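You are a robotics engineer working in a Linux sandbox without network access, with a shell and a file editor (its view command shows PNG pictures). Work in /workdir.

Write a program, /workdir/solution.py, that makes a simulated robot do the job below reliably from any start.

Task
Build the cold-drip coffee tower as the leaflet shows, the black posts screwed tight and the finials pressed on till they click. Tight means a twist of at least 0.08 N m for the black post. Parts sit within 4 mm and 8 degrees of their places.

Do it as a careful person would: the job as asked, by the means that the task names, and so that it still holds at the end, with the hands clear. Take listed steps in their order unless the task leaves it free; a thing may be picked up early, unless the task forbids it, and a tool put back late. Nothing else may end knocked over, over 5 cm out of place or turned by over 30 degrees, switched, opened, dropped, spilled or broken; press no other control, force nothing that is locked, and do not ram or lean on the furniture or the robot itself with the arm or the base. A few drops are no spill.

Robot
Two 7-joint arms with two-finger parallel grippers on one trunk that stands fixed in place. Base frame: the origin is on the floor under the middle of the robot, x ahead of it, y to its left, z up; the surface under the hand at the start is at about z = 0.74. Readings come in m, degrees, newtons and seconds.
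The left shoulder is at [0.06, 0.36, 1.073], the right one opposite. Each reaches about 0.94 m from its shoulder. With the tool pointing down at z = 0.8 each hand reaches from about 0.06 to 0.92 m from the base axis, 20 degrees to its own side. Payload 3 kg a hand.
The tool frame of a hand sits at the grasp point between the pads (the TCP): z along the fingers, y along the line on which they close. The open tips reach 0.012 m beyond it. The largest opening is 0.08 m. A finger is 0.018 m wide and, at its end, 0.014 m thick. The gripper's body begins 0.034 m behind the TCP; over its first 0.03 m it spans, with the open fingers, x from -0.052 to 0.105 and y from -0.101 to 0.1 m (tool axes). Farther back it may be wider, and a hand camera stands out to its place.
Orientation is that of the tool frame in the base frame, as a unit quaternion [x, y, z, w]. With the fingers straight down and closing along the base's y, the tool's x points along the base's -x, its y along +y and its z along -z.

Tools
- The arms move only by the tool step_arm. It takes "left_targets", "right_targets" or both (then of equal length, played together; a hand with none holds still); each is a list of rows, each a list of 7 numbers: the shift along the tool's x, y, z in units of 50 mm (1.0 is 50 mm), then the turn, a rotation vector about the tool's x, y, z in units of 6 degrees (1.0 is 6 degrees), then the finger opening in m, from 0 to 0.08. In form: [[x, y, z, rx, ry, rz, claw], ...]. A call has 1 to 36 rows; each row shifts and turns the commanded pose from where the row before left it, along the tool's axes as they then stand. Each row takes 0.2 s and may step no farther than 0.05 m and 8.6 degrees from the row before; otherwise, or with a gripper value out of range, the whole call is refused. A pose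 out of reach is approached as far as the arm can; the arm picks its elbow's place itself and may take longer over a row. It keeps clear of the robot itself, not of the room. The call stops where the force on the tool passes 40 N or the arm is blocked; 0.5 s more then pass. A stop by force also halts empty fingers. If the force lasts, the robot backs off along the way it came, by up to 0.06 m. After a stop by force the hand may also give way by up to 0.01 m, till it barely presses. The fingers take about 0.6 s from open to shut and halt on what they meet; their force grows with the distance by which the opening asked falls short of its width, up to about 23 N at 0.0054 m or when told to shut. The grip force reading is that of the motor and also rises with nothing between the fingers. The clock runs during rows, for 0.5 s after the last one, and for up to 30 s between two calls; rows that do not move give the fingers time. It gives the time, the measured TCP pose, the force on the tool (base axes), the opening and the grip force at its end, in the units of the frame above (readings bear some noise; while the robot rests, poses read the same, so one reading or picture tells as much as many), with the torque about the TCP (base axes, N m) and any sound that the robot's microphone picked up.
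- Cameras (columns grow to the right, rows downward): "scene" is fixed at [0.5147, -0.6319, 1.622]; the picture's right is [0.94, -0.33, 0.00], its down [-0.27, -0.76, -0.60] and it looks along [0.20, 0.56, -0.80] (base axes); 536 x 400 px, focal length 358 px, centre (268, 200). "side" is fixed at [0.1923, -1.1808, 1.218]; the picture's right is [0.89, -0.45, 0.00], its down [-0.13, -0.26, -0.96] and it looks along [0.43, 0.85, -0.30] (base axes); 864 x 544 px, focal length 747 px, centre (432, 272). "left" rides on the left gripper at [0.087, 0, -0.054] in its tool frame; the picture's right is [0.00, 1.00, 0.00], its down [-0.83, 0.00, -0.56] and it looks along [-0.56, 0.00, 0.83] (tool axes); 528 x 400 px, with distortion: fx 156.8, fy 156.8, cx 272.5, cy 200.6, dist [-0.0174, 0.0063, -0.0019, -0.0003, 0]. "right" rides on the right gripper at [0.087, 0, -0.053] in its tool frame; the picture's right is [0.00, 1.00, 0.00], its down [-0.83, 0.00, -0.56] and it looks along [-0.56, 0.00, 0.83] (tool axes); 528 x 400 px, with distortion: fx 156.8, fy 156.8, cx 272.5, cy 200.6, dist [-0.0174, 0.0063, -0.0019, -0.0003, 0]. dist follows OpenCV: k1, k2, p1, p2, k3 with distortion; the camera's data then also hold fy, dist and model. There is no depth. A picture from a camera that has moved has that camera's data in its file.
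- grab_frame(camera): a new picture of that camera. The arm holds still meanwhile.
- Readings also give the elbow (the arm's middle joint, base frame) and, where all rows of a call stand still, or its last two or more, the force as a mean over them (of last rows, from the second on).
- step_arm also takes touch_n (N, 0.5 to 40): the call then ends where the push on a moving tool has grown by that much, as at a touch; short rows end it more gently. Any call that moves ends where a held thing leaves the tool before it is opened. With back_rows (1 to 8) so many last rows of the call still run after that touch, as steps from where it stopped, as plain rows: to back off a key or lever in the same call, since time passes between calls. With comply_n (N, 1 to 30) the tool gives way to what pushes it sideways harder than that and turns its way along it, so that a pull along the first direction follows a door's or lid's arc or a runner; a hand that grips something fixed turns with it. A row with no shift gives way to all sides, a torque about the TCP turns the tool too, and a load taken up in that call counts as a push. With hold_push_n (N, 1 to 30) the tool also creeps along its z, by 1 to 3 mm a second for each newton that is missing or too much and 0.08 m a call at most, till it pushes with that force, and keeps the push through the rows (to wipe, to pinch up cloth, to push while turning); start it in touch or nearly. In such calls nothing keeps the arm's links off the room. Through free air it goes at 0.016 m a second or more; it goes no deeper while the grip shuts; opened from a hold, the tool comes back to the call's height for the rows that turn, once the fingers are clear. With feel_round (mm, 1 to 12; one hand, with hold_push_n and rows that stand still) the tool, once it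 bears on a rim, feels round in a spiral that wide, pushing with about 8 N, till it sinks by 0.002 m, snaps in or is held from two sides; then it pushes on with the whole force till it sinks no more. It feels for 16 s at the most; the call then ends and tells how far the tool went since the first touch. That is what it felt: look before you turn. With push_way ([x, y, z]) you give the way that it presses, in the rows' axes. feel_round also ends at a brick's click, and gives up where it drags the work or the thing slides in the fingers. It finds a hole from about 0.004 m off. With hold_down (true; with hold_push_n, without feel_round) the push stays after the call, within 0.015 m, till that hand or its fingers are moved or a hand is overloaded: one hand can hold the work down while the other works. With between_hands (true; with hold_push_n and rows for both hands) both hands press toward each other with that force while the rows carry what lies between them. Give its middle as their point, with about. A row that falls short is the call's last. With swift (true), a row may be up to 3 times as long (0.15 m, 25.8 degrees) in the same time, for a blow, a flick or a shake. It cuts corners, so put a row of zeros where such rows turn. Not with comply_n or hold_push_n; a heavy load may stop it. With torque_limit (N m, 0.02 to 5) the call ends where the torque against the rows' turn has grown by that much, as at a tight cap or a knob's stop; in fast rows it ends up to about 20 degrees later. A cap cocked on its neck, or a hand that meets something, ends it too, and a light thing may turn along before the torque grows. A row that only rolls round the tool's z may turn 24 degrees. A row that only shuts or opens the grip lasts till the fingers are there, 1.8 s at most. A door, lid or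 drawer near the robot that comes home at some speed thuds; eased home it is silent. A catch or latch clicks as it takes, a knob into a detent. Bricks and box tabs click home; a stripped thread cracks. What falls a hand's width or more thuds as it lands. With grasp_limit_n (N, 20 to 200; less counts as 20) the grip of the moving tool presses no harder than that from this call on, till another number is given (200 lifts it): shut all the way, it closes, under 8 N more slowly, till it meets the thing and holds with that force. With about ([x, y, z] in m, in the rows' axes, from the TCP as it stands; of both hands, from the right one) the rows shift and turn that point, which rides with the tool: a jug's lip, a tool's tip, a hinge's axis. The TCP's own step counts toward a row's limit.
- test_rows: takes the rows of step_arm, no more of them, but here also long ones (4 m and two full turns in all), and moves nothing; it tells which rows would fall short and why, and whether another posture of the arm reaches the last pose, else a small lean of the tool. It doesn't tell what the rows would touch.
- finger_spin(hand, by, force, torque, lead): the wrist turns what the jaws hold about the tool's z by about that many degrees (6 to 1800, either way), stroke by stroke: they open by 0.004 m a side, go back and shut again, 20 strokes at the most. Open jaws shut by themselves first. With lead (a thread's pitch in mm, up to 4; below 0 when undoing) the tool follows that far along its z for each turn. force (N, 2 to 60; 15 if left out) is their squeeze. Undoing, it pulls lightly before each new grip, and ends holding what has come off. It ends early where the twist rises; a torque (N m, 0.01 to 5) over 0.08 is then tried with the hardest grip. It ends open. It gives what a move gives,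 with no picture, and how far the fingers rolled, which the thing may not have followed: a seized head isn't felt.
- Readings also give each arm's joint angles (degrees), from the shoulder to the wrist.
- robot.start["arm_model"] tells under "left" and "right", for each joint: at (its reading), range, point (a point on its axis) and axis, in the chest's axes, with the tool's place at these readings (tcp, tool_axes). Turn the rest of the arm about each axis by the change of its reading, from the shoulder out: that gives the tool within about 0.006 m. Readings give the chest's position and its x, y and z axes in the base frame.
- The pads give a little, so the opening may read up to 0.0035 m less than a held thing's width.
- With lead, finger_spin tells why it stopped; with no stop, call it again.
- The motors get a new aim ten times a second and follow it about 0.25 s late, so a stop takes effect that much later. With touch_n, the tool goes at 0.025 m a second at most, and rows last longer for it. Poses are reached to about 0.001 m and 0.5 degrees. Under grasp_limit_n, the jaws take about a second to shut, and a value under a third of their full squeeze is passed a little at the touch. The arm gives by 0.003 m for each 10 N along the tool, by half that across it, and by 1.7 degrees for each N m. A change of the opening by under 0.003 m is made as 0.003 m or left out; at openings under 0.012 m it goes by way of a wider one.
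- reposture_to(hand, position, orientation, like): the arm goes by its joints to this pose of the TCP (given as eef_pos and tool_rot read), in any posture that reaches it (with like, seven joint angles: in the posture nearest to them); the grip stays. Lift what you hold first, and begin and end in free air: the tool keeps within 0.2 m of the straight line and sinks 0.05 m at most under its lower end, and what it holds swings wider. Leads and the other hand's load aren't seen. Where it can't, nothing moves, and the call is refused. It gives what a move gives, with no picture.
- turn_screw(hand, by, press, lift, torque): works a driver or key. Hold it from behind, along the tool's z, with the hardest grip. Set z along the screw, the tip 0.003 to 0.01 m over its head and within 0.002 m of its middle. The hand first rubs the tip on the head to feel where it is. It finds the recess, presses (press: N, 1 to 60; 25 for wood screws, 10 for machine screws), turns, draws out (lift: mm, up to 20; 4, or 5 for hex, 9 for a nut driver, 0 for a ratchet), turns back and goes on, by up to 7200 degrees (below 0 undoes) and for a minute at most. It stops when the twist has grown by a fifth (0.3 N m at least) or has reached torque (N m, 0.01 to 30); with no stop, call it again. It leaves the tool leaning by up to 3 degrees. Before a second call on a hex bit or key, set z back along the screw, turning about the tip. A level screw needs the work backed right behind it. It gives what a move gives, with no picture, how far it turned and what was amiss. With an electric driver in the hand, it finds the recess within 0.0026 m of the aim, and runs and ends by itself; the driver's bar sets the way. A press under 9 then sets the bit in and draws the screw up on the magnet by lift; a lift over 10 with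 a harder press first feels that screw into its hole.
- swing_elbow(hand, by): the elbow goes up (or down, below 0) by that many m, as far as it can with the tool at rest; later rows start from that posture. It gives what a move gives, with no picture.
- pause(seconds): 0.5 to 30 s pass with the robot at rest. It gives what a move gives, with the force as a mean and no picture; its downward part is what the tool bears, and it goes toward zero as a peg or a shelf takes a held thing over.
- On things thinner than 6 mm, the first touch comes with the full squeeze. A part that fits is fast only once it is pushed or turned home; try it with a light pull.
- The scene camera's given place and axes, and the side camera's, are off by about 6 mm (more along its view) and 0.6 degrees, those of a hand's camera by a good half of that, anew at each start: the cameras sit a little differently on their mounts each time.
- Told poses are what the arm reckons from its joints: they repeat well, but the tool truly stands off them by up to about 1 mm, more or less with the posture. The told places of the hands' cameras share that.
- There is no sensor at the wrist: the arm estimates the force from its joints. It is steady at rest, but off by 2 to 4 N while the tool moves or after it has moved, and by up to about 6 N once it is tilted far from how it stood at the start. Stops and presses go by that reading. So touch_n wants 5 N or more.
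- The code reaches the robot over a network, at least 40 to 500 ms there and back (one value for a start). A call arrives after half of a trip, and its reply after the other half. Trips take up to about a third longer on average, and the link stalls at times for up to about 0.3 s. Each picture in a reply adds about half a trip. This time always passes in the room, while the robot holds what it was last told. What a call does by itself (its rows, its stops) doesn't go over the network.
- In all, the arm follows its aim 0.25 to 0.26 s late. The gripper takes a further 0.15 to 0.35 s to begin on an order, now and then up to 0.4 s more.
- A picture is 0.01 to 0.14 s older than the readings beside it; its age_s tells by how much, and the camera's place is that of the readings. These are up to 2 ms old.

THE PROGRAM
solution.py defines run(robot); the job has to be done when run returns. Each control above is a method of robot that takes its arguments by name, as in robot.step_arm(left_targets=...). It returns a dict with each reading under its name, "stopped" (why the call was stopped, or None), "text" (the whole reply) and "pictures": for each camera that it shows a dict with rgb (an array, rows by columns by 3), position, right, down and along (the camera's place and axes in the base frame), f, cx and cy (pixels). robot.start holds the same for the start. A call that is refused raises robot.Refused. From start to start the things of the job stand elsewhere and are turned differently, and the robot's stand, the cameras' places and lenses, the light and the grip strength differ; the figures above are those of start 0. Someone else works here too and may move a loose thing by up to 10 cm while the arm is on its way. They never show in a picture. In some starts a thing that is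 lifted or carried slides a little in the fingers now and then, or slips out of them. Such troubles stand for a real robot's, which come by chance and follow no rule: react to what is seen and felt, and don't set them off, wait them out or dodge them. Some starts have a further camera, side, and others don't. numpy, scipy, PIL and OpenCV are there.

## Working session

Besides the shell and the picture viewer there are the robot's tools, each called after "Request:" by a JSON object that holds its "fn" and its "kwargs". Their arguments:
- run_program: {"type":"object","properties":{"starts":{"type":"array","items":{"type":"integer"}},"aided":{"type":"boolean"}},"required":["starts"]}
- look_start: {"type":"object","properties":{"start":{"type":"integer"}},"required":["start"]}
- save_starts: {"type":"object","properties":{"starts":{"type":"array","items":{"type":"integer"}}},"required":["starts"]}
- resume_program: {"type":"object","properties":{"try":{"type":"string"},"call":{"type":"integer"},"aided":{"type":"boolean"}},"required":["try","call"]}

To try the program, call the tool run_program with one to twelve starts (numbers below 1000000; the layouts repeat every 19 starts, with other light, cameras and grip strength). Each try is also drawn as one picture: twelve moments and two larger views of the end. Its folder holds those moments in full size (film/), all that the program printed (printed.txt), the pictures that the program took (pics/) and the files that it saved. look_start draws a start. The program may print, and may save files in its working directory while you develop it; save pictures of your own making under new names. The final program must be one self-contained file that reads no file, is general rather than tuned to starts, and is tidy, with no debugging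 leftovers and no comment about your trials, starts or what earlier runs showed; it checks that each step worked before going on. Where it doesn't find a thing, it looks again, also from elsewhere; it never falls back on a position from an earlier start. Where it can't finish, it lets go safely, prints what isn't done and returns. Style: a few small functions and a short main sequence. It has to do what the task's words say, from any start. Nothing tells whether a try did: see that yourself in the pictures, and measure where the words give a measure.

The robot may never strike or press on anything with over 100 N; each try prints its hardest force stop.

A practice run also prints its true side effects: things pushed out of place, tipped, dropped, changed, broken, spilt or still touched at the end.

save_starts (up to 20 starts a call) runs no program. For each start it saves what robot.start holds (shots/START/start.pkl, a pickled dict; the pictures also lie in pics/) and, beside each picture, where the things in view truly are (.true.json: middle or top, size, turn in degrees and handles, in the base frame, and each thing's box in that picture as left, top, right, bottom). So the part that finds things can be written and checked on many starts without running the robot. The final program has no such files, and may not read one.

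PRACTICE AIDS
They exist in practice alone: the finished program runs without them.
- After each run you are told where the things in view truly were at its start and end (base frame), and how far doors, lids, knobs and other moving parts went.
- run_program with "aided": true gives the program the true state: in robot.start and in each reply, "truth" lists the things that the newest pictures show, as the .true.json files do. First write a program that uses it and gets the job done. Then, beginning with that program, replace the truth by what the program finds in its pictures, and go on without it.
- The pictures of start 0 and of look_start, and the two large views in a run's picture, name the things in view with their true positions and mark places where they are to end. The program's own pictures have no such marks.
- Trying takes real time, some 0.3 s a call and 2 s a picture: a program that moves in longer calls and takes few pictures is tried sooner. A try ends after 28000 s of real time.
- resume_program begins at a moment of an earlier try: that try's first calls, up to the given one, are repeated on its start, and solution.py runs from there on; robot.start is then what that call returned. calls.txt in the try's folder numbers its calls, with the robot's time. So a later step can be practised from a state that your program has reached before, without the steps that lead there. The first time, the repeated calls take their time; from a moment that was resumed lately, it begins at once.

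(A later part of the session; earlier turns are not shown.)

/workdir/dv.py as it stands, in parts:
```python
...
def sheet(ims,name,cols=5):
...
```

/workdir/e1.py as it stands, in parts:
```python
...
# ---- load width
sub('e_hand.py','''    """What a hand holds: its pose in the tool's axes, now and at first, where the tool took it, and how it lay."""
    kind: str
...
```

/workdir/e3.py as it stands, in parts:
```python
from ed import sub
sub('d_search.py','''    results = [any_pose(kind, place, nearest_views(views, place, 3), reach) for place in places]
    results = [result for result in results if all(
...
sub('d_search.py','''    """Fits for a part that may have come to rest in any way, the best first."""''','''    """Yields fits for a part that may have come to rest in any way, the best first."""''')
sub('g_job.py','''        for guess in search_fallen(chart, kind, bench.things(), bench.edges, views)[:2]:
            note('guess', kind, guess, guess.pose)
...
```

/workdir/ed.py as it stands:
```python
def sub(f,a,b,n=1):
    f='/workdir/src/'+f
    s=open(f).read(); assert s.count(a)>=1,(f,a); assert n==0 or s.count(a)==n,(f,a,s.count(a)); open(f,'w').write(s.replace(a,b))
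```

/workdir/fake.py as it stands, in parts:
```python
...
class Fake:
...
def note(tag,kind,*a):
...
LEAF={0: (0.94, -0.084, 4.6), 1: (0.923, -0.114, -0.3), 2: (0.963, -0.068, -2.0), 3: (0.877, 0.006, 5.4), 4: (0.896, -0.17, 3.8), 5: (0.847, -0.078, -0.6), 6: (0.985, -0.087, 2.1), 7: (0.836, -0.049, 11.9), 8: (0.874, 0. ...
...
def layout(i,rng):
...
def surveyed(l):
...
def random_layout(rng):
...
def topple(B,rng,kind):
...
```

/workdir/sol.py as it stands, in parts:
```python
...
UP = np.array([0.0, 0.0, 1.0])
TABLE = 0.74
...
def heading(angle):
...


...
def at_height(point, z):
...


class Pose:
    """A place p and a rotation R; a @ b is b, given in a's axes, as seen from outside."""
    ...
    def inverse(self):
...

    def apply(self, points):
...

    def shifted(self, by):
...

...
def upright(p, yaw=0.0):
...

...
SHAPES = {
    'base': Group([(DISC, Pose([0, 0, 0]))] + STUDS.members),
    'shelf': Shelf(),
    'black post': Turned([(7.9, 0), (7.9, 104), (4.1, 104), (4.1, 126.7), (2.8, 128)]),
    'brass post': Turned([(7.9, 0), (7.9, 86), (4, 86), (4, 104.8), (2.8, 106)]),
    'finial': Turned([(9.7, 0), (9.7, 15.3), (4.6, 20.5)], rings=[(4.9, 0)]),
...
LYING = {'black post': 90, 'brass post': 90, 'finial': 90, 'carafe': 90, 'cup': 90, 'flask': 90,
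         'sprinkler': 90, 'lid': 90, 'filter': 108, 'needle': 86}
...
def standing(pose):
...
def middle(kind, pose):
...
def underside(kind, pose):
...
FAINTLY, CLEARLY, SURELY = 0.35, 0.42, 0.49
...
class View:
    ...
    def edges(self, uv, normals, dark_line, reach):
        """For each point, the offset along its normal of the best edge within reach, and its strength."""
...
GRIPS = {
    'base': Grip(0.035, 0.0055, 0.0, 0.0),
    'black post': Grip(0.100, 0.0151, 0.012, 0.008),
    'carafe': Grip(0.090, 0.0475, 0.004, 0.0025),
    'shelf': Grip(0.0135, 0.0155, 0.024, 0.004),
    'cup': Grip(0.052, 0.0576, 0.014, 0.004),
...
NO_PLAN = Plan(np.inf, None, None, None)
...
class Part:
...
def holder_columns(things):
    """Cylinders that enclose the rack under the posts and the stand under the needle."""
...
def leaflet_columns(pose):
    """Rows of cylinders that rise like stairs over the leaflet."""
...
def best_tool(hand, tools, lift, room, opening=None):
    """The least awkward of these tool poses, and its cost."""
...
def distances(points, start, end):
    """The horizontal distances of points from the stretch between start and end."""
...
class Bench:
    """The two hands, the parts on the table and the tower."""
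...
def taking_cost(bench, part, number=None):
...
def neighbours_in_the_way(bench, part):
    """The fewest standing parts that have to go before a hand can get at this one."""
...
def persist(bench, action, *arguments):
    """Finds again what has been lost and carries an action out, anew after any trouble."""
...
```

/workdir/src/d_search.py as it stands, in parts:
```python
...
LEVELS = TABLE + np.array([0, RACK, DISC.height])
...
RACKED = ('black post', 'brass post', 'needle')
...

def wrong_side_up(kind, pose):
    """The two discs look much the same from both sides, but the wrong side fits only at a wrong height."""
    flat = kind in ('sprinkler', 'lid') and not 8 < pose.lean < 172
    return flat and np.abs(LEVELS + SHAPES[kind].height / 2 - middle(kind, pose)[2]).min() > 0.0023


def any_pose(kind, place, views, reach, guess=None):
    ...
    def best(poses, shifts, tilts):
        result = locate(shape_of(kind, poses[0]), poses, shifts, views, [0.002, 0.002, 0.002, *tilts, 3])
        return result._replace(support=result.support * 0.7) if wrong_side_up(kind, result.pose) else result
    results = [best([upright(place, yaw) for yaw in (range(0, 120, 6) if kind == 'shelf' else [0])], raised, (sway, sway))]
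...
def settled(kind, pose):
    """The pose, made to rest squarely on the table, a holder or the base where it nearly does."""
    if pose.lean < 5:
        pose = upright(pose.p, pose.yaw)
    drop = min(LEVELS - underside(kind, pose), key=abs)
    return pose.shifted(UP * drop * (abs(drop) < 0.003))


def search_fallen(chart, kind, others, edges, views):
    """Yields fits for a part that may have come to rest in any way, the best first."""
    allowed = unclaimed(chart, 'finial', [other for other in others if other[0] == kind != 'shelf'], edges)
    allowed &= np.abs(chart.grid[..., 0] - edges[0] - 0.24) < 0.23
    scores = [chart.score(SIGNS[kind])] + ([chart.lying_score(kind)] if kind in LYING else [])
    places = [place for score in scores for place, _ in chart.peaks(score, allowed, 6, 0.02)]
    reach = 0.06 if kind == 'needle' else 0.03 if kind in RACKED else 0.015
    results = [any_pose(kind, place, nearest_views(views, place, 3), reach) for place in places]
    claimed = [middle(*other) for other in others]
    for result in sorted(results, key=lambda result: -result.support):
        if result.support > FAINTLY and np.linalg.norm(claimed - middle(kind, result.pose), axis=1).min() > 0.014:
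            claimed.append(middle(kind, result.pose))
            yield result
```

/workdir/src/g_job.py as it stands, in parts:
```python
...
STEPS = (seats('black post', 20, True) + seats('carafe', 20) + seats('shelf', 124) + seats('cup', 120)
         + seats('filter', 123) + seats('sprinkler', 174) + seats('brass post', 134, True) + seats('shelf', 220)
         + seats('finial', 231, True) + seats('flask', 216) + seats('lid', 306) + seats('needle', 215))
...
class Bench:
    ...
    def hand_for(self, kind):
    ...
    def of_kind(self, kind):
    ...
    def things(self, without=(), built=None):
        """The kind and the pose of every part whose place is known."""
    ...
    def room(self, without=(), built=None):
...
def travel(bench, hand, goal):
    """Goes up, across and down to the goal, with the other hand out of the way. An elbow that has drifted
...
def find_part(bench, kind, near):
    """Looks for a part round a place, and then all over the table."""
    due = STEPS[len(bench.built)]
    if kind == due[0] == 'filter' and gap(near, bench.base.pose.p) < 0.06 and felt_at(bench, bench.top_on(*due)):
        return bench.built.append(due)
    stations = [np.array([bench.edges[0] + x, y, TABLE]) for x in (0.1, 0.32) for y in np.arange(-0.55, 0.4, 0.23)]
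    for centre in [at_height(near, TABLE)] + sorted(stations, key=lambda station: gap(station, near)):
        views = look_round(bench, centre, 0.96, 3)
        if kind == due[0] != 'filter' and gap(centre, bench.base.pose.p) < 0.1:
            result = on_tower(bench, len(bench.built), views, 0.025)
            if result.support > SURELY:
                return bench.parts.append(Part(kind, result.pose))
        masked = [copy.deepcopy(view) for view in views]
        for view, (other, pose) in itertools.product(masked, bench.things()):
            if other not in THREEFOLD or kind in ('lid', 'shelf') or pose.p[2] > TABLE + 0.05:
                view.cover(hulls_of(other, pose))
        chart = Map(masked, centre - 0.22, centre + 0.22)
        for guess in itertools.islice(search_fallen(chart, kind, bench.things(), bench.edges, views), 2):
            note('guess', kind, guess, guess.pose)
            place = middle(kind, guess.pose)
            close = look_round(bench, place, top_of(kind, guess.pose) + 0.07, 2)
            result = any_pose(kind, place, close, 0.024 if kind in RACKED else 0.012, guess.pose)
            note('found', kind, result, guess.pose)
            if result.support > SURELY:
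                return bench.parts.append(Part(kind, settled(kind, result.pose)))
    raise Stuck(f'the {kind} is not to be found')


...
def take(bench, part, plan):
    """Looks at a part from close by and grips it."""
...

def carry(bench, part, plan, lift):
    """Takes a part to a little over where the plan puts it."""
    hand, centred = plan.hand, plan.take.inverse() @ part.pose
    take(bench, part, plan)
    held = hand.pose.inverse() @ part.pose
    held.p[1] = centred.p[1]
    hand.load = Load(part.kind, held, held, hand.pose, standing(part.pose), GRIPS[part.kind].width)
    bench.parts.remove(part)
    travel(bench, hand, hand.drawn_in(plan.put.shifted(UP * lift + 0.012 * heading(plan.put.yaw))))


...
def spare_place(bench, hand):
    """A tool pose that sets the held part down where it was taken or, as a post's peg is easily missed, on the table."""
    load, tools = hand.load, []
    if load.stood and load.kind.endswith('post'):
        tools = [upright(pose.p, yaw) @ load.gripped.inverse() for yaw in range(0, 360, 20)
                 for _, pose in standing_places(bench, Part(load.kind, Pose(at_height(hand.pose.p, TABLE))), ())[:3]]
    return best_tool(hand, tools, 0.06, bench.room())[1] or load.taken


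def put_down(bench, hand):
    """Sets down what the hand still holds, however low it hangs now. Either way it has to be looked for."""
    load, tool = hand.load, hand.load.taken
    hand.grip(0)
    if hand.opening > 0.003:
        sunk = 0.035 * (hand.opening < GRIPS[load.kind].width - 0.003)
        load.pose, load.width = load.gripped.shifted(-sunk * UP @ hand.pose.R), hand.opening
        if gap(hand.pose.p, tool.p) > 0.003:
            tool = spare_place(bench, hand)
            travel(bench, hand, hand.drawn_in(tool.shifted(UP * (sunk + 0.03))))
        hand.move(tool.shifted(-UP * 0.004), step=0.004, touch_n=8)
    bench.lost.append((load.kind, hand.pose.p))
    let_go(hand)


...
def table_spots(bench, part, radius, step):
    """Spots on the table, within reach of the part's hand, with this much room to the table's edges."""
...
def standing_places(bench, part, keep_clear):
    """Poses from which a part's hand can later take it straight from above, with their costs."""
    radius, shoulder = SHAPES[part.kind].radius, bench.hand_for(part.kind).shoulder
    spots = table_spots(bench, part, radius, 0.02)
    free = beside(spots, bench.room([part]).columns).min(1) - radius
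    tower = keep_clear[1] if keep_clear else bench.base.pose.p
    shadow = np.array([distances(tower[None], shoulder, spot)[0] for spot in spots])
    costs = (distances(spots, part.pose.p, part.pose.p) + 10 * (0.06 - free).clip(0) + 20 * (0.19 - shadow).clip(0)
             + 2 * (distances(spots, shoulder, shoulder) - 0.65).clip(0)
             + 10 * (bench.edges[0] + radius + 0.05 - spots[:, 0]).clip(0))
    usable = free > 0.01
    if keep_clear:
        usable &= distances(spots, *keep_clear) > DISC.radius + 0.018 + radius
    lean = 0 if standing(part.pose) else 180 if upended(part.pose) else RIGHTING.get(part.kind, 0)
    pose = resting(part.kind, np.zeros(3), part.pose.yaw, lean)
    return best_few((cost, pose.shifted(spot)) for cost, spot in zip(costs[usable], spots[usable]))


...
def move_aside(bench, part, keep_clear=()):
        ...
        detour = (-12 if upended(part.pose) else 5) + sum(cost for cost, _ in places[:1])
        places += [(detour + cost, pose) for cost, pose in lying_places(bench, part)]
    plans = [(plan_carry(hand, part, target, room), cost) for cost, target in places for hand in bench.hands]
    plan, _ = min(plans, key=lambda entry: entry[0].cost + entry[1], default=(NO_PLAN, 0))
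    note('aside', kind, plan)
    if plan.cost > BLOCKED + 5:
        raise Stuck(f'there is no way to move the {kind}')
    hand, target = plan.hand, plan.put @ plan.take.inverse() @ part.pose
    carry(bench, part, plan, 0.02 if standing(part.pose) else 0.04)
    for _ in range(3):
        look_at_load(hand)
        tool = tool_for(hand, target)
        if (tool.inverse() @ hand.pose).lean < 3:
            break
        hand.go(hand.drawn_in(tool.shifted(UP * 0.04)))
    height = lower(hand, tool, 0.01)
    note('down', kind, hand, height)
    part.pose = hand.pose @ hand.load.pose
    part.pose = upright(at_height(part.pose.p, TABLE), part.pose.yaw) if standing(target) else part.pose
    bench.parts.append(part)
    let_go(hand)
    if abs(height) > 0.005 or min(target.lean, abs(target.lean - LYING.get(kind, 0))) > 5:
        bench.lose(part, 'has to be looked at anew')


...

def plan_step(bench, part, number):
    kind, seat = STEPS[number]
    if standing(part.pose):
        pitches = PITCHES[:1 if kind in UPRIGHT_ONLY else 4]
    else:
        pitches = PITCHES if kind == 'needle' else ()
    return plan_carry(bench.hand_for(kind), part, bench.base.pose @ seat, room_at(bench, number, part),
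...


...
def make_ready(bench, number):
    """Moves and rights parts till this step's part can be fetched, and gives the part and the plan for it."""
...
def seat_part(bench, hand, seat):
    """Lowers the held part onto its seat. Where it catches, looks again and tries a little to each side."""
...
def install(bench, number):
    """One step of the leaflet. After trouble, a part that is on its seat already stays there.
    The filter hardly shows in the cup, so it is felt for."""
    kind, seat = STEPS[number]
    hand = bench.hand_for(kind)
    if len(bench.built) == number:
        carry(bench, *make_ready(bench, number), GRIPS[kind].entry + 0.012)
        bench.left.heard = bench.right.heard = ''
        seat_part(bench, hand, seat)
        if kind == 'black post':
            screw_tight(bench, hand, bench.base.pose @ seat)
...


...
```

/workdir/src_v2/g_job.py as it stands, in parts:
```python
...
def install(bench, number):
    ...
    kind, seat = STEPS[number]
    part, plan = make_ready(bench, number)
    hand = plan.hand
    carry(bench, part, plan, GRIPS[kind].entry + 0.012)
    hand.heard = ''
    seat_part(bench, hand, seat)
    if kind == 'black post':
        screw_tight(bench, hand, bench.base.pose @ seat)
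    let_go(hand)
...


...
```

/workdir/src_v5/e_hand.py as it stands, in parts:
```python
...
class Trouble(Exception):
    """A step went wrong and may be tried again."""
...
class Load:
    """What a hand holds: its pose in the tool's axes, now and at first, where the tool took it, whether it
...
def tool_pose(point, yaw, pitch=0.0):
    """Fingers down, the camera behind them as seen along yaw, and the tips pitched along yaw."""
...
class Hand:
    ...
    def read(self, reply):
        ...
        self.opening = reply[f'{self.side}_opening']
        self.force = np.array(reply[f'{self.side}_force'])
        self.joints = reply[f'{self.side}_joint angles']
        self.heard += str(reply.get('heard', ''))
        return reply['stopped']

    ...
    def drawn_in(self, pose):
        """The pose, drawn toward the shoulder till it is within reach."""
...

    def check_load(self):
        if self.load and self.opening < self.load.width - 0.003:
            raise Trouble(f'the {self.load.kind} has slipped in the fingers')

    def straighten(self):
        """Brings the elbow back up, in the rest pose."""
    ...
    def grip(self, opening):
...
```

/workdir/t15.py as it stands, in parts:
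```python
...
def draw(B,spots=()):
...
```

```bash
cd /workdir && cp -r src src_v6 && cat > p1.py <<'E'
from ed import sub
# grip force
sub('e_hand.py',"""        self.force = np.array(reply[f'{self.side}_force'])
""","""        self.force = np.array(reply[f'{self.side}_force'])
        self.squeeze = reply[f'{self.side}_grip_force']
""")
sub('e_hand.py',"""    def check_load(self):
        if self.load and self.opening""","""    def check_load(self):
        \"\"\"Shuts fingers that have gone slack, and makes sure that they still hold the part as they took it.\"\"\"
        if self.load and self.squeeze < 5:
            self.grip(0)
        if self.load and self.opening""")
# plausibility
sub('d_search.py','''def wrong_side_up(kind, pose):
    """The two discs look much the same from both sides, but the wrong side fits only at a wrong height."""
    flat = kind in ('sprinkler', 'lid') and not 8 < pose.lean < 172
    return flat and np.abs(LEVELS + SHAPES[kind].height / 2 - middle(kind, pose)[2]).min() > 0.0023
''','''def doubtful(kind, pose):
    """Whether a pose is sunk into the table or, for the two discs, which look much the same from both sides,
    fits only at a height where nothing bears them."""
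    if kind in ('sprinkler', 'lid') and not 8 < pose.lean < 172:
        return np.abs(LEVELS + SHAPES[kind].height / 2 - middle(kind, pose)[2]).min() > 0.0023
    return underside(kind, pose) < TABLE - 0.004
''')
sub('d_search.py',"if wrong_side_up(kind, result.pose)","if doubtful(kind, result.pose)")
sub('d_search.py',"""    drop = min(LEVELS - underside(kind, pose), key=abs)
    return pose.shifted(UP * drop * (abs(drop) < 0.003))
""","""    low = underside(kind, pose)
    level = min(LEVELS, key=lambda level: abs(level - low))
    return pose.shifted(UP * (level - low)) if abs(level - low) < 0.003 or low < TABLE else pose


def is_new(kind, pose, others):
    \"\"\"Whether this is not just one of the other parts (kind, pose).\"\"\"
    return all(np.linalg.norm(middle(*other) - middle(kind, pose)) > 0.014 for other in others)
""")
sub('d_search.py',"""    claimed = [middle(*other) for other in others]
    for result in sorted(results, key=lambda result: -result.support):
        if result.support > FAINTLY and np.linalg.norm(claimed - middle(kind, result.pose), axis=1).min() > 0.014:
            claimed.append(middle(kind, result.pose))
            yield result
""","""    for result in sorted(results, key=lambda result: -result.support):
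        if result.support > FAINTLY and is_new(kind, result.pose, others):
            others = others + [(kind, result.pose)]
            yield result
""")
sub('g_job.py',"""            if result.support > SURELY:
                return bench.parts.append(Part(kind, settled""","""            if result.support > SURELY and is_new(kind, result.pose, bench.things()):
                return bench.parts.append(Part(kind, settled""")
# pick / carry
sub('g_job.py','''def carry(bench, part, plan, lift):
    """Takes a part to a little over where the plan puts it."""
    hand, centred = plan.hand, plan.take.inverse() @ part.pose
    take(bench, part, plan)
    held = hand.pose.inverse() @ part.pose
    held.p[1] = centred.p[1]
    hand.load = Load(part.kind, held, held, hand.pose, standing(part.pose), GRIPS[part.kind].width)
    bench.parts.remove(part)
    travel(bench, hand, hand.drawn_in(plan.put.shifted(UP * lift + 0.012 * heading(plan.put.yaw))))
''','''def pick(bench, part, plan):
    """Makes a part the load of the plan's hand."""
    hand, centred = plan.hand, plan.take.inverse() @ part.pose
    take(bench, part, plan)
    held = hand.pose.inverse() @ part.pose
    held.p[1] = centred.p[1]
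    hand.load = Load(part.kind, held, held, hand.pose, standing(part.pose), GRIPS[part.kind].width)
    bench.parts.remove(part)


def carry(bench, plan, lift):
    """Brings the load to a little over where the plan puts it."""
    travel(bench, plan.hand, plan.hand.drawn_in(plan.put.shifted(UP * lift + 0.012 * heading(plan.put.yaw))))
''')
sub('g_job.py',"""    carry(bench, part, plan, 0.02 if standing(part.pose) else 0.04)
""","""    pick(bench, part, plan)
    carry(bench, plan, 0.02 if standing(part.pose) else 0.04)
""")
sub('g_job.py',"""        carry(bench, *make_ready(bench, number), GRIPS[kind].entry + 0.012)
        bench.left.heard = bench.right.heard = ''
        seat_part(bench, hand, seat)
""","""        part, plan = make_ready(bench, number)
        pick(bench, part, plan)
        bench.left.heard = bench.right.heard = ''
        if kind != 'black post' or off_seat(bench, part, seat) > GRIPS[kind].slack:
            carry(bench, plan, GRIPS[kind].entry + 0.012)
            seat_part(bench, hand, seat)
""")
sub('g_job.py','''    """One step of the leaflet. After trouble, a part that is on its seat already stays there.
    The filter hardly shows in the cup, so it is felt for."""''','''    """One step of the leaflet. A black post that is on its stud already is not lifted, as its thread may hold.
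    The filter hardly shows in the cup, so it is felt for."""''')
sub('g_job.py',"""def plan_step(bench, part, number):
    kind, seat = STEPS[number]
    if standing(part.pose):
""","""def off_seat(bench, part, seat):
    return np.linalg.norm(part.pose.p - bench.base.pose.apply(seat.p))


def plan_step(bench, part, number):
    kind, seat = STEPS[number]
    if any(off_seat(bench, other, seat) < 0.03 for other in bench.of_kind(kind) if other is not part):
        return NO_PLAN
    if standing(part.pose):
""")
# spare place
sub('g_job.py','''    """A tool pose that sets the held part down where it was taken or, as a post's peg is easily missed, on the table."""
    load, tools = hand.load, []
    if load.stood and load.kind.endswith('post'):
        tools = [upright(pose.p, yaw) @ load.gripped.inverse() for yaw in range(0, 360, 20)
                 for _, pose in standing_places(bench, Part(load.kind, Pose(at_height(hand.pose.p, TABLE))), ())[:3]]
    return best_tool(hand, tools, 0.06, bench.room())[1] or load.taken
''','''    """The lowest tool pose for setting the held part down: where it was taken or, as a post's peg is easily missed,
    so near to the bare table that a post that hangs askew comes to lie there."""
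    load, tools = hand.load, []
    if load.stood and load.kind.endswith('post'):
        tools = [tool_pose(pose.p + UP * 0.025, yaw) for yaw in range(0, 360, 20)
                 for _, pose in standing_places(bench, Part(load.kind, Pose(at_height(hand.pose.p, TABLE))), ())[:3]]
    return best_tool(hand, tools, 0.15, bench.room())[1] or load.taken
''')
sub('g_job.py',"""            travel(bench, hand, hand.drawn_in(tool.shifted(UP * (sunk + 0.03))))
""","""            travel(bench, hand, hand.drawn_in(Pose(at_height(tool.p, load.taken.p[2] + sunk + 0.03), tool.R)))
""")
# edge margin
sub('g_job.py',"""    radius, shoulder = SHAPES[part.kind].radius, bench.hand_for(part.kind).shoulder
    spots = table_spots(bench, part, radius, 0.02)
""","""    radius, shoulder = SHAPES[part.kind].radius, bench.hand_for(part.kind).shoulder
    may_roll = part.kind in RACKED or not standing(part.pose)
    brink = bench.edges[0] + (0.18 if may_roll else radius + 0.05)
    spots = table_spots(bench, part, radius, 0.02)
""")
sub('g_job.py',"""             + 2 * (distances(spots, shoulder, shoulder) - 0.65).clip(0)
             + 10 * (bench.edges[0] + radius + 0.05 - spots[:, 0]).clip(0))
""","""             + 2 * (distances(spots, shoulder, shoulder) - 0.65).clip(0) + 10 * (brink - spots[:, 0]).clip(0))
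""")
# occupied spot
sub('g_job.py',"""    note('down', kind, hand, height)
    part.pose = hand.pose @ hand.load.pose
""","""    note('down', kind, hand, height)
    if height > 0.006:
        bench.fixtures.append((*middle(kind, target)[:2], 0.06, TABLE + height))
        raise Trouble(f'something lies where the {kind} was to go')
    part.pose = hand.pose @ hand.load.pose
""")
sub('g_job.py',"if abs(height) > 0.005 or min(","if abs(height) > 0.004 or min(")
E
python p1.py && sh build.sh; grep -n "wrong_side_up\|carry(" *.py | grep -v '^sol\|^p[0-9]' | head; cat fake.py | head -150
```

```text
t56.py:11:    for c,t in pl: print([plan_carry(h,b,t,B.room([b])).cost for h in B.hands])
t8.py:6:    pl=plan_carry(B.right,lid,None,room,0,[pitch])
# kinematic dry run of the planner on known layouts, no pictures
import sol, sys, pickle, time
from dv import *
from truth import truth
np.set_printoptions(precision=0,suppress=True)
class Fake:
    Refused=KeyboardInterrupt
    def __init__(s,start):
        s.start=dict(start); s.rep=dict(start,stopped=None); s.t=0; s.high={}
    def step_arm(s,touch_n=None,**kw):
        (k,rows),=kw.items(); side=k.split('_')[0]; assert 1<=len(rows)<=36
        P=Pose(s.rep[side+'_eef_pos'],Rotation.from_quat(s.rep[side+'_tool_rot']).as_matrix())
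        for r in rows:
            assert np.linalg.norm(r[:3])<=1 and np.linalg.norm(r[3:6])*6<=8.6,r
            P=P@Pose(np.array(r[:3])*.05,turn(np.array(r[3:6])*6)); s.check(side,P,r[6])
        s.t+=.2*len(rows)+.8
        op=rows[-1][6] or (GRIPS[s.cur.kind].width if s.cur else 0)
        s.rep=dict(s.rep,heard='snap',**{side+'_eef_pos':P.p,side+'_tool_rot':Rotation.from_matrix(P.R).as_quat(),side+'_opening':op})
        return s.rep
    def finger_spin(s,**kw): return dict(s.rep,stopped='torque')
    def check(s,side,P,op):
        h=getattr(s.b,side); c=clearance(h,P,s.b.room([s.cur])._replace(back=9,left=9)); lc=9
        if h.load and s.flying:
            pts=np.vstack(hulls_of(h.load.kind,P@h.load.pose))[::3]; cols=s.b.room().columns; cols=cols[cols[:,3]>s.floor+.003]
            lc=np.maximum(beside(pts,cols),pts[:,2:]-cols[:,3]).min()
        if h.spare_reach(P)<0.002 or not -200<h.twist(P)<110 or c<0.003 or lc<0.004: k=s.cur.kind if s.cur else ''; s.bad[k]=np.minimum(s.bad.get(k,99),[h.spare_reach(P)*1e3,155-abs(h.twist(P)+45),c*1e3,lc*1e3])
_take=sol.take
def take(bench,part,plan):
    F.cur=part; F.takes=getattr(F,'takes',0)+1
    if F.takes==getattr(F,'someone',-1) and part.kind not in RACKED and standing(part.pose):
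        for t in range(300):
            q=part.pose.shifted(rng.uniform(.05,.1)*heading(rng.uniform(0,360))); c=np.array(columns_of(part.kind,q))
            if (beside(c,B.room([part]).columns)-c[:,2:3]).min()>.012 and (c[:,0]-c[:,2]).min()>B.edges[0]+.01 and (c[:,0]+c[:,2]).max()<B.edges[0]+.46 and gap(q.p,B.hand_for(part.kind).shoulder)<.88:
                part.pose=q; LOG.append('[%s moved]'%part.kind); bench.lose(part,'x')
    _take(bench,part,plan)
_travel=sol.travel
def travel(bench,hand,goal):
    if hand.load: F.flying=True; F.floor=underside(hand.load.kind,hand.pose@hand.load.pose)
    t=time.process_time(); _travel(bench,hand,goal); F.flying=False; F.cpu=max(F.cpu,time.process_time()-t)
def lower(h,tool,e): h.go(tool); return 0
def note(tag,kind,*a):
    if a and isinstance(a[0],Plan):
        p=a[0]
        if tag!='plan' or 2.2<p.cost<1e9: LOG.append('%s %s %.1f%s'%(tag,kind,p.cost,(' p%.0f'%(180-p.put.lean) if p.put else '')+(' %s%.0fmm'%(p.hand.side[0],gap(p.put.p,p.take.p)*1e3) if tag!='plan' and p.put else '')))
class V:
    def cover(s,h): pass
sol.take=take; sol.travel=travel; sol.lower=lower; sol.note=note; Hand.look=lambda s:V()
sol.fit=lambda sh,p,*a,**k:Fit(p,1,None); sol.Map=lambda *a:0; sol.search=lambda *a:[B.base.pose]; sol.locate=lambda sh,ps,*a:Fit(ps[len(ps)//2],1,None)
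def find_part(bench,kind,near):
    p=F.cur; p.move_before=None; p.moved=False; sol.look_round(bench,near,.96,3); k=p.kind
    p.pose=upright(at_height(p.pose.p,TABLE)) if standing(p.pose) else resting(k,at_height(middle(k,p.pose),TABLE),p.pose.yaw,180 if upended(p.pose) else LYING[k]); bench.parts.append(p)
sol.find_part=find_part
FRONT={0:.48,1:.49,2:.49,3:.39,4:.44,5:.38,6:.48,10:.49,11:.49,13:.38}
LEAF={0: (0.94, -0.084, 4.6), 1: (0.923, -0.114, -0.3), 2: (0.963, -0.068, -2.0), 3: (0.877, 0.006, 5.4), 4: (0.896, -0.17, 3.8), 5: (0.847, -0.078, -0.6), 6: (0.985, -0.087, 2.1), 7: (0.836, -0.049, 11.9), 8: (0.874, 0.026, -3.8), 9: (0.833, -0.078, 4.4), 10: (0.968, -0.034, 6.9), 11: (0.964, -0.063, 6.7), 13: (0.866, -0.027, -0.9), 15: (0.867, -0.016, -6.5), 12: (0.875, 0.031, 5.2), 14: (0.779, -0.128, -1.8), 16: (0.909, -0.148, 3.4), 17: (0.845, -0.081, -6.2), 18: (0.963, -0.088, -2.5)}
import os
sol.print=lambda *a:0
def layout(i,rng):
    T=truth(i); parts=[Part(NAME[t['name']],tpose(t) if NAME[t['name']] in THREEFOLD else Pose(tpose(t).p)) for t in T]
    bl=sorted([p for p in parts if p.kind=='black post'],key=lambda p:p.pose.p[0]); parts.append(Part('black post',Pose(2*bl[1].pose.p-bl[0].pose.p)))
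    front=FRONT.get(i,min(p.pose.p[0] for p in parts)-.04)
    while sum(p.kind=='finial' for p in parts)<3:
        q=np.array([front+rng.uniform(.05,.38),rng.uniform(-.55,-.05),.74])
        if all(gap(q,p.pose.p)>CORES[p.kind]+.05+.04*(p.kind=='shelf') for p in parts): parts.append(Part('finial',Pose(q)))
    return parts,front
def surveyed(l):
    import glob,os
    if os.path.exists(f'states/{l}.pkl'):
        st=pickle.load(open(f'states/{l}.pkl','rb')); return [Part(k,Pose(p,R)) for k,p,R in st['parts']],st['edges'][0]
RAD={'base':.084,'shelf':.077,'carafe':.038,'flask':.036,'cup':.029,'sprinkler':.029,'lid':.028,'filter':.02,'finial':.01,'needle':.027}
def random_layout(rng):
  while True:
    front=rng.uniform(.38,.49); b=np.array([front+rng.uniform(.2,.32),rng.uniform(-.2,.055),.74])
    parts=[Part('base',upright(b,rng.uniform(0,360)))]; c=b+[rng.uniform(-.12,.08),rng.uniform(.35,.44),.012]; R=upright(c,rng.uniform(-30,10))
    parts+=[Part(k,Pose(R.apply([x,y,0]))) for k,y in(('brass post',-.026),('black post',.026)) for x in(-.06,0,.06)]
    for k,n in COUNTS.items():
        if k in('base','brass post','black post'): continue
        for _ in range(n):
            for t in range(200):
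                y=rng.uniform(0,.3) if k=='shelf' else rng.uniform(-.29,-.15) if k=='needle' else rng.uniform(-.5,.15)
                q=np.array([b[0]+rng.uniform(-.16,.08) if k=='needle' else front+rng.uniform(.045,.42),b[1]+y,.74])
                if all(gap(q,p.pose.p)>RAD.get(p.kind,.025)+RAD[k]+.022+.02*(p.kind=='base') for p in parts) and gap(q,(.06,.36 if k=='shelf' else -.36))<(.83 if k=='shelf' else .89):
                    parts.append(Part(k,upright(q+UP*.012*(k=='needle'),rng.uniform(0,360)*(k=='shelf')))); break
    if len(parts)==19: return parts,front
def topple(B,rng,kind):
    p=B.of_kind(kind)[0]
    for t in range(500):
        q=resting(kind,at_height(p.pose.p,TABLE)+np.r_[rng.normal(0,.07,2),0],rng.uniform(0,360),180 if kind in UPENDED and rng.random()<.7 else LYING[kind]); c=np.array(columns_of(kind,q))
        if (beside(c,B.room([p]).columns)-c[:,2:3]).min()>.002 and c[:,0].min()>B.edges[0]+.01 and c[:,0].max()<B.edges[0]+.44 and c[:,1].max()<B.walls[1]-.03: p.pose=q; LOG.append('[%s falls %.0f]'%(kind,q.lean)); return
if __name__=='__main__':
  FALL=os.environ.get('FALL')
  for i in map(int,sys.argv[1:]):
    rng=np.random.default_rng(i); LOG=[]; t0=time.time()
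    parts,front=layout(i%19,rng) if i<1000 else random_layout(rng)
    if i<1000 and (st:=surveyed(i%19)): parts,front=st
    F=Fake(pickle.load(open(f'shots/{i%19}/start.pkl','rb'))); B=F.b=Bench(F); F.cur=None; F.bad={}; F.flying=False; F.cpu=0
    B.base=[p for p in parts if p.kind=='base'][0]; B.parts=[p for p in parts if p is not B.base]; B.edges=(front,min(p.pose.p[1] for p in parts)-.1,.6)
    lf=LEAF[i%19] if i<1000 else (front+.48,-.05,0); B.fixtures=holder_columns(B.things())+leaflet_columns(upright([*lf[:2],.74],lf[2])); B.walls=front+.45,max(p.pose.p[1] for p in parts)+.11
    F.someone=rng.integers(1,22) if i>=19 else -1
    fall=rng.choice([n for n,(k,_) in enumerate(STEPS) if k in (LYING if FALL=='1' else FALL.split(','))]) if FALL else -1
    try:
        for n in range(len(STEPS)):
            if n==fall: topple(B,rng,STEPS[n][0])
            sol.persist(B,sol.install,n)
            if FALL and n==fall and STEPS[n][0]!=STEPS[min(n+1,17)][0]: break
            if FALL and n<fall: LOG.clear()
        sol.withdraw(B)
    except Exception as e:
        import traceback; LOG.append('EXC %r %s'%(e,traceback.format_exc().split('\n')[-4:-2] if not isinstance(e,Stuck) else ''))
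    print(i,'%.0fs cpu%.0f/%.1f'%(F.t,time.time()-t0,F.cpu),'; '.join(LOG),F.bad or '',flush=True)
```

```bash
cd /workdir && sed -i "s/s.rep=dict(start,stopped=None)/s.rep=dict(start,stopped=None,left_grip_force=30,right_grip_force=30)/" fake.py; grep -v '^   #' runs/019_start180/log.txt | grep -A30 'plan needle' | cut -c1-200 | head -40; grep -h 'check needle' runs/01[689]*/log.txt | awk '{print $8}' | sort | tr '\n' ' '; echo; grep -h 'take needle' runs/01[689]*/log.txt | awk '{print $8}' | sort | tr '\n' ' '; echo;  grep -h 'held needle' runs/01[689]*/log.txt | awk '{print $8}' | sort | tr '\n' ' '; echo; for k in 'black post' carafe shelf cup sprinkler 'brass post' finial flask lid; do echo -n "$k check: "; grep -h "check $k" runs/01[689]*/log.txt | sed 's/.*sup \([0-9.]*\).*/\1/' | sort | head -6 | tr '\n' ' '; echo -n " take: "; grep -h "take $k pic" runs/01[689]*/log.txt | sed 's/.*sup \([0-9.]*\).*/\1/' | sort | head -9 | tr '\n' ' '; echo; done
```

```text
===== #366 1015s plan needle cost 0.00 right take [ 522.1 -350.5  872.5] yaw 0 pitch 0 put [ 629.3  -99.5 1075.5] yaw 24 pitch 0
#368 1019s take needle pic 82 sup 0.67 moved [ 0.8 -0.2  0. ] [0. 0. 0.] err [-0.1 -0.7  0. ] tilt 1
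Trying again: the needle has slipped in the fingers.
#381 1038s guess needle pic 85 sup 0.66 moved [0. 0. 0.] [0. 0. 0.] err [-1.7 -0.9  1.8] tilt 3
#385 1052s found needle pic 87 sup 0.59 moved [-0.4 -0.5  0.8] [0.1 0.3 0. ] err [-2.1 -1.4  2.7] tilt 3
===== #385 1052s plan needle cost 0.00 right take [ 520.9 -349.4  872.5] yaw -0 pitch 0 put [ 629.3  -99.5 1075.5] yaw 24 pitch 0
#387 1057s take needle pic 88 sup 0.40 moved [11.5  1.8  0. ] [0. 0. 0.] err [9.5 0.4 1. ] tilt 3
Trying again: the needle has not come between the fingers.
#400 1075s guess needle pic 91 sup 0.67 moved [0. 0. 0.] [0. 0. 0.] err [-1.7  0.1  0.2] tilt 2
#404 1089s found needle pic 93 sup 0.65 moved [ 2.5 -1.7 -0.1] [-0.7 -1.1  0. ] err [ 0.8 -1.6  0.1] tilt 2
===== #404 1089s plan needle cost 0.00 right take [ 526.8 -352.6  872.5] yaw 20 pitch 0 put [ 629.3  -99.5 1075.5] yaw 24 pitch 0
#406 1094s take needle pic 94 sup 0.58 moved [-0.   0.5  0. ] [0. 0. 0.] err [ 0.7 -1.2  0. ] tilt 2
#413 1108s held needle pic 95 sup 0.65 moved [-0.5 -0.4  0.1] [0.  0.3 0. ] err [ 0.3 -0.6  0.8] tilt 1
#413 1108s tower base pic 95 sup 0.63 moved [0.  0.2 0. ] [ 0.   0.  -0.2] err [-0.7 -0.3 -0. ] tilt 0 yaw -0.6
#416 1121s down needle f [ 0.  -0.1  0.1] open 17.0 height 0.3
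#420 1124s tower base pic 96 sup 0.68 moved [-0.1 -0.3  0. ] [0.  0.  0.3] err [-0.8 -0.5 -0. ] tilt 0 yaw -0.4
#420 1124s check needle pic 96 sup 0.58 moved [1.5 0.4 0.4] [ 0.  0. -0.] err [ 0.7 -0.2  0.4] tilt 0
wall 1751 sim 1128 calls 421
peak MB 454
0.43 0.44 0.48 0.50 0.53 0.53 0.53 0.55 0.56 0.57 0.57 0.57 0.57 0.58 0.58 0.58 0.58 0.59 0.59 0.60 0.60 0.61 0.62 0.62 0.62 0.63 0.64 0.65 0.65 0.70 0.72 0.76 
0.40 0.53 0.55 0.55 0.56 0.57 0.58 0.58 0.60 0.60 0.60 0.62 0.63 0.63 0.63 0.65 0.65 0.66 0.67 0.69 0.69 0.69 0.69 0.70 0.70 0.71 0.72 0.72 0.73 0.73 0.74 0.74 0.74 0.75 0.75 0.80 
0.62 0.65 0.66 0.66 0.68 0.68 0.69 0.69 0.69 0.70 0.71 0.71 0.71 0.71 0.71 0.71 0.72 0.72 0.73 0.73 0.74 0.75 0.76 0.76 0.76 0.76 0.77 0.77 0.78 0.80 0.81 0.87 
black post check: 0.60 0.61 0.63 0.63 0.63 0.64  take: 0.54 0.60 0.64 0.66 0.67 0.68 0.69 0.69 0.69 
carafe check: 0.58 0.58 0.60 0.60 0.61 0.61  take: 0.57 0.58 0.61 0.62 0.62 0.63 0.63 0.65 0.65 
shelf check: 0.62 0.64 0.64 0.66 0.66 0.67  take: 0.06 0.08 0.08 0.13 0.15 0.16 0.68 0.70 0.70 
cup check: 0.82 0.88 0.89 0.89 0.89 0.90  take: 0.03 0.58 0.59 0.60 0.63 0.63 0.63 0.63 0.64 
sprinkler check: 0.63 0.69 0.69 0.71 0.72 0.73  take: 0.47 0.49 0.54 0.54 0.56 0.57 0.57 0.57 0.57 
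brass post check: 0.64 0.64 0.65 0.67 0.71 0.71  take: 0.40 0.47 0.56 0.57 0.60 0.62 0.62 0.64 0.64 
finial check: 0.20 0.29 0.38 0.42 0.44 0.52  take: 0.11 0.48 0.50 0.52 0.64 0.67 0.68 0.68 0.68 
flask check: 0.74 0.75 0.75 0.76 0.76 0.77  take: 0.52 0.56 0.60 0.60 0.60 0.60 0.61 0.62 0.62 
lid check: 0.77 0.84 0.85 0.85 0.85 0.86  take: 0.15 0.57 0.58 0.60 0.64 0.64 0.66 0.66 0.67 
```

```bash
cd /workdir && (OMP_NUM_THREADS=1 FALL="black post,brass post" timeout 560 python fake.py 19 20 21 22 23 24 25 26 27 28 > f1.txt 2>&1 & OMP_NUM_THREADS=1 FALL="cup,finial,flask,carafe,filter,lid,sprinkler" timeout 560 python fake.py 29 30 31 32 33 34 35 36 37 38 39 40 > f2.txt 2>&1; wait); cut -c1-420 f1.txt f2.txt
```

```text
19 136s cpu22/2.0 [black post falls 90]; aside brass post 0.1 p0 l460mm; aside black post 4.7 p0 l79mm; aside black post 1.5 p48 l112mm 
20 527s cpu64/3.3 [black post falls 90]; aside black post 3.5 p48 l11mm; plan sprinkler 2.7 p21; aside shelf 1.6 p14 l258mm; [finial moved]; plan finial 46.5 p7; aside flask 0.1 p0 r226mm 
21 322s cpu38/2.4 [brass post falls 90]; aside brass post 0.5 p0 l65mm; aside brass post 1.6 p48 l70mm 
22 225s cpu31/2.6 [brass post falls 90]; aside brass post 27.3 p42 l166mm; EXC Stuck('there is no way to move the brass post')  
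23 505s cpu73/3.4 [black post falls 90]; slide base 0.3 p0 l58mm; aside black post 2.2 p41 l25mm; [shelf moved]; plan finial 21.4 p0; aside finial 3.4 p28 l134mm 
24 511s cpu66/4.9 [brass post falls 90]; aside brass post 0.1 p0 l101mm; aside brass post 1.8 p48 l10mm; plan finial 12.0 p14; aside finial 5.7 p35 r189mm; plan lid 2.8 p21 
25 545s cpu63/2.6 [brass post falls 90]; aside brass post 0.4 p0 l82mm; aside brass post 1.6 p48 l233mm 
26 497s cpu62/3.4 [brass post falls 90]; aside brass post 0.5 p0 l202mm; aside brass post 1.8 p48 l129mm; [lid moved] 
27 479s cpu56/2.5 [black post falls 90]; aside black post 0.5 p0 l85mm; aside black post 1.9 p48 l53mm; [shelf moved]; plan finial 17.7 p21; aside finial 3.5 p35 r40mm 
28 456s cpu45/2.2 [brass post falls 90]; aside brass post 0.5 p0 l299mm; aside brass post 2.0 p41 l35mm {'finial': array([99., 92.,  3., 43.])}
29 313s cpu32/2.4 [sprinkler falls 180]; aside sprinkler 3.9 p34 r42mm; aside sprinkler 1.2 p16 r37mm 
30 272s cpu45/3.1 [cup falls 180]; aside cup 0.9 p30 r49mm; aside cup 1.2 p38 r43mm 
31 140s cpu15/2.1 [carafe falls 90]; aside carafe 1.6 p14 r373mm; aside carafe 1.3 p48 r47mm 
32 110s cpu15/3.5 [carafe falls 90]; aside carafe 1.1 p48 r69mm 
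33 422s cpu37/2.9 [flask falls 90]; aside flask 1.4 p48 r16mm 
34 389s cpu34/2.5 [flask falls 90]; aside flask 0.9 p48 r59mm 
35 535s cpu62/2.4 [finial falls 180]; plan finial 2.7 p21; aside finial 2.7 p21 r59mm; aside finial 0.1 p0 r1mm; aside finial 1.9 p17 r4mm 
36 73s cpu11/1.3 [carafe falls 90]; aside carafe 26.4 p0 r141mm; EXC Stuck('there is no way to move the carafe')  
37 322s cpu43/2.1 [sprinkler falls 180]; aside sprinkler 4.0 p34 r91mm; aside sprinkler 1.3 p23 r28mm 
38 433s cpu37/3.0 [flask falls 90]; aside flask 1.0 p48 r237mm 
39 266s cpu32/2.3 [filter falls 108]; aside filter 1.4 p14 r189mm; aside filter 1.9 p31 r39mm 
40 566s cpu75/2.2 [finial falls 180]; aside finial 4.6 p21 l131mm; aside finial 0.4 p0 r193mm; aside finial 1.9 p17 r185mm; plan lid 3.1 p14 
```

```bash
cd /workdir && python - <<'E'
from ed import sub
sub('d_search.py',"""    if pose.lean < 5:
        pose = upright""","""    if pose.lean < 5 and kind != 'needle':
        pose = upright""")
E
sh build.sh; grep -H -B4 -A5 'check finial pic [0-9]* sup 0.\([0-3]\|4[0-4]\)' runs/01[689]*/log.txt | grep -v '   #' | sed 's/runs\///;s/\/log.txt//' | cut -c1-190; grep -H 'take brass post pic [0-9]* sup 0.4' runs/01[689]*/log.txt | cut -c1-200
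```

```text
016_start160-#385 1064s down finial f [2.8 1.5 3. ] open 20.5 height 0.1
016_start160-#389 1068s tower base pic 88 sup 0.72 moved [-0.  -0.3  0. ] [0.  0.  0.1] err [ 0.1  1.  -0. ] tilt 0 yaw 0.2
016_start160:#389 1068s check finial pic 88 sup 0.44 moved [-6.5 -4.9 -0.3] [ 0.  0. -0.] 
016_start160-#393 1076s tower base pic 90 sup 0.68 moved [-1.1 -0.   0. ] [ 0.   0.  -0.1] err [-1.   0.9 -0. ] tilt 0 yaw 0.1
016_start160:#393 1076s check finial pic 90 sup 0.20 moved [-0.6 -1.6  0.1] [0. 0. 0.] 
016_start160-Trying again: the finial is not in its place.
016_start160-#399 1085s guess finial pic 93 sup 0.85 moved [0. 0. 0.] [0. 0. 0.] 
016_start160-#403 1100s found finial pic 95 sup 0.59 moved [ 2.3 -0.4 -2.2] [ 1.1  0.8 -0. ] 
016_start160-===== #403 1100s plan finial cost 0.43 right take [ 710.1 -249.2  756. ] yaw -10 pitch 0 put [ 651.  -104.6  987. ] yaw 24 pitch 0
016_start160-#405 1106s take finial pic 96 sup 0.74 moved [ 1.2 -0.2  0. ] [0. 0. 0.] 
--
016_start160-#426 1139s tower base pic 100 sup 0.69 moved [-0.3 -0.   0. ] [ 0.   0.  -0.1] err [-0.  1. -0.] tilt 0 yaw 0.1
016_start160-#426 1139s check finial pic 100 sup 0.52 moved [-6.3  5.5  0.1] [ 0.  0. -0.] 
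016_start160-#430 1147s tower base pic 102 sup 0.71 moved [-0.8 -0.1  0. ] [ 0.  0. -0.] err [-0.9  0.9 -0. ] tilt 0 yaw 0.1
016_start160:#430 1147s check finial pic 102 sup 0.42 moved [-4.8 -2.1  3.1] [0. 0. 0.] 
016_start160-Trying again: the finial is not in its place.
016_start160-#436 1156s guess finial pic 105 sup 0.67 moved [0. 0. 0.] [0. 0. 0.] lean 91
016_start160-#440 1169s found finial pic 107 sup 0.50 moved [-0.3  0.4 -0.7] [-8.  -0.7 -0.1] lean 90
016_start160-===== #440 1169s plan finial cost inf None
016_start160-===== #440 1169s aside flask cost 0.00 right take [ 527.7 -210.5  834. ] yaw 20 pitch 0 put [ 687.7 -370.5  834. ] yaw -0 pitch 0
--
016_start160-#510 1311s down finial f [-2.   0.   0.7] open 19.1 height -1.4
016_start160-#514 1315s tower base pic 123 sup 0.71 moved [ 0.1 -0.2  0. ] [0.  0.  0.1] err [ 0.   0.4 -0. ] tilt 0 yaw 0.2
016_start160:#514 1315s check finial pic 123 sup 0.38 moved [ 0.3 -1.3 -0.1] [ 0.  0. -0.] 
016_start160-#518 1323s tower base pic 125 sup 0.71 moved [-0.7  0.6  0. ] [ 0.   0.  -0.2] err [-0.7  0.9 -0. ] tilt 0 yaw 0.1
016_start160:#518 1323s check finial pic 125 sup 0.29 moved [-2.6  0.1  0.1] [0. 0. 0.] 
016_start160-Trying again: the finial is not in its place.
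016_start160-#524 1332s guess finial pic 128 sup 0.68 moved [0. 0. 0.] [0. 0. 0.] 
016_start160-#528 1345s found finial pic 130 sup 0.88 moved [ 0.5 -0.3 -0.3] [ 0.1 -0.6  0. ] 
016_start160-===== #528 1345s plan finial cost 11.39 right take [ 587.3 -126.7  756. ] yaw 10 pitch 0 put [ 651.3 -104.6  987. ] yaw 24 pitch 0
016_start160-===== #528 1345s aside finial cost 5.79 left take [ 587.3 -126.7  756.2] yaw -140 pitch 49 put [ 527.3 -166.7  756.2] yaw -130 pitch 49
runs/016_start157/log.txt:#186 645s take brass post pic 46 sup 0.47 moved [ 9.  -6.2  0. ] [0. 0. 0.] err [10.6 -6.2  0. ] tilt 0
runs/016_start162/log.txt:#203 694s take brass post pic 48 sup 0.40 moved [ -3.1 -15.4   0. ] [0. 0. 0.] err [ -2.3 -15.1   0. ] tilt 0
```

```bash
cd /workdir && cat t15.py | head -40
```

```text
import fake,sys
from fake import *
import fake as K
def state(i):
    rng=np.random.default_rng(i); K.LOG=[]
    parts,front=layout(i%19,rng) if i<1000 else random_layout(rng)
    F=K.F=Fake(pickle.load(open(f'shots/{i%19}/start.pkl','rb'))); B=K.B=F.b=Bench(F); F.cur=None; F.bad={}; F.flying=False; F.cpu=0
    B.base=[p for p in parts if p.kind=='base'][0]; B.parts=[p for p in parts if p is not B.base]; B.edges=(front,min(p.pose.p[1] for p in parts)-.1,.6)
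    B.holders=holder_columns(B.things()); B.walls=front+.45,max(p.pose.p[1] for p in parts)+.11
    fall=rng.choice([n for n,(k,_) in enumerate(STEPS) if k in LYING])
    try:
        sol.persist(B,sol.bring_base_near); sol.schedule_moves(B)
        for n in range(len(STEPS)):
            if n==fall: topple(B,rng,STEPS[n][0])
            sol.persist(B,sol.install,n)
            if n>fall+2: break
    except Stuck as e: print(e)
    return B
def draw(B,spots=()):
    im=np.full((500,900,3),255,np.uint8); f=lambda x,y:(int(450-y*700),int(720-x*700))
    for x,y,r,t in sorted(B.room().columns.tolist(),key=lambda c:c[3]):
        g=int(np.clip(230-(t-.74)*900,0,230)); cv2.circle(im,f(x,y),int(r*700),(g,g,g),-1)
    for p in B.parts:
        cv2.putText(im,p.kind[:5],f(*p.pose.p[:2]),0,.45,(0,0,255))
    for h in B.hands:
        for r in(.35,.77,.82): cv2.circle(im,f(*h.shoulder[:2]),int(r*700),(255,150,0))
    cv2.line(im,f(B.edges[0],-1),f(B.edges[0],1),(0,160,0)); cv2.line(im,f(B.walls[0],-1),f(B.walls[0],1),(0,160,0)); cv2.line(im,f(0,B.walls[1]),f(1,B.walls[1]),(0,160,0))
    for c,s in spots: cv2.drawMarker(im,f(*s[:2]),(200,0,200),0,8)
    return im
if __name__=='__main__':
    ims=[]
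    for i in map(int,sys.argv[1:]):
        B=state(i); p=[p for p in B.parts if not standing(p.pose)]
        sp=[(c,q.p) for c,q in sol.lying_places(B,p[0])] if p else ()
        print(i,[(q.kind,q.pose.p*1e3,round(q.pose.yaw)) for q in p],len(sp)); ims.append(cv2.resize(draw(B,sp),None,fx=.62,fy=.62,interpolation=cv2.INTER_AREA))
    cv2.imwrite('pics/fall.png',np.vstack([np.hstack(ims[i:i+3]) for i in range(0,len(ims),3)]))
```

```bash
cd /workdir && cat > t66.py <<'E'
import fake,sys,os
from fake import *
import fake as K
from t15 import draw
def state(i,FALL):
    rng=np.random.default_rng(i); K.LOG=[]
    parts,front=layout(i%19,rng) if i<1000 else random_layout(rng)
    if i<1000 and (st:=surveyed(i%19)): parts,front=st
    F=K.F=Fake(pickle.load(open(f'shots/{i%19}/start.pkl','rb'))); B=K.B=F.b=Bench(F); F.cur=None; F.bad={}; F.flying=False; F.cpu=0
    B.base=[p for p in parts if p.kind=='base'][0]; B.parts=[p for p in parts if p is not B.base]; B.edges=(front,min(p.pose.p[1] for p in parts)-.1,.6)
    lf=LEAF[i%19] if i<1000 else (front+.48,-.05,0); B.fixtures=holder_columns(B.things())+leaflet_columns(upright([*lf[:2],.74],lf[2])); B.walls=front+.45,max(p.pose.p[1] for p in parts)+.11
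    F.someone=rng.integers(1,22) if i>=19 else -1
    fall=rng.choice([n for n,(k,_) in enumerate(STEPS) if k in (LYING if FALL=='1' else FALL.split(','))])
    K.rng=rng
    try:
        for n in range(len(STEPS)):
            if n==fall: topple(B,rng,STEPS[n][0])
            sol.persist(B,sol.install,n)
            if n==fall: break
    except Stuck as e: print(e)
    return B
if __name__=='__main__':
    ims=[]
    for a in sys.argv[1:]:
        i,FALL=a.split(':'); B=state(int(i),FALL); p=[p for p in B.parts if not standing(p.pose)]
        print(i,K.LOG,[(q.kind,q.pose.p*1e3,round(q.pose.yaw),round(taking_cost(B,q),1),[o.kind for o in neighbours_in_the_way(B,q)]) for q in p],B.base.pose.p*1e3,np.array(B.walls)*1e3); ims.append(cv2.resize(draw(B),None,fx=.75,fy=.75,interpolation=cv2.INTER_AREA))
    sheet(ims,'a',2)
E
OMP_NUM_THREADS=1 python t66.py "22:black post,brass post" "36:cup,finial,flask,carafe,filter,lid,sprinkler"
```

```text
there is no way to move the brass post
22 ['[filter moved]', '[brass post falls 90]', 'aside brass post 27.3 p42 l166mm'] [('brass post', array([699., 345., 748.]), 37, np.float64(26.9), [])] [717.  55. 740.] [842. 595.]
there is no way to move the carafe
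36 ['slide base 0.1 p0 r36mm', '[base moved]', '[carafe falls 90]', 'aside carafe 26.4 p0 r141mm'] [('carafe', array([ 777., -400.,  778.]), 65, np.float64(26.2), [])] [666. -54. 740.] [842. 471.]
```

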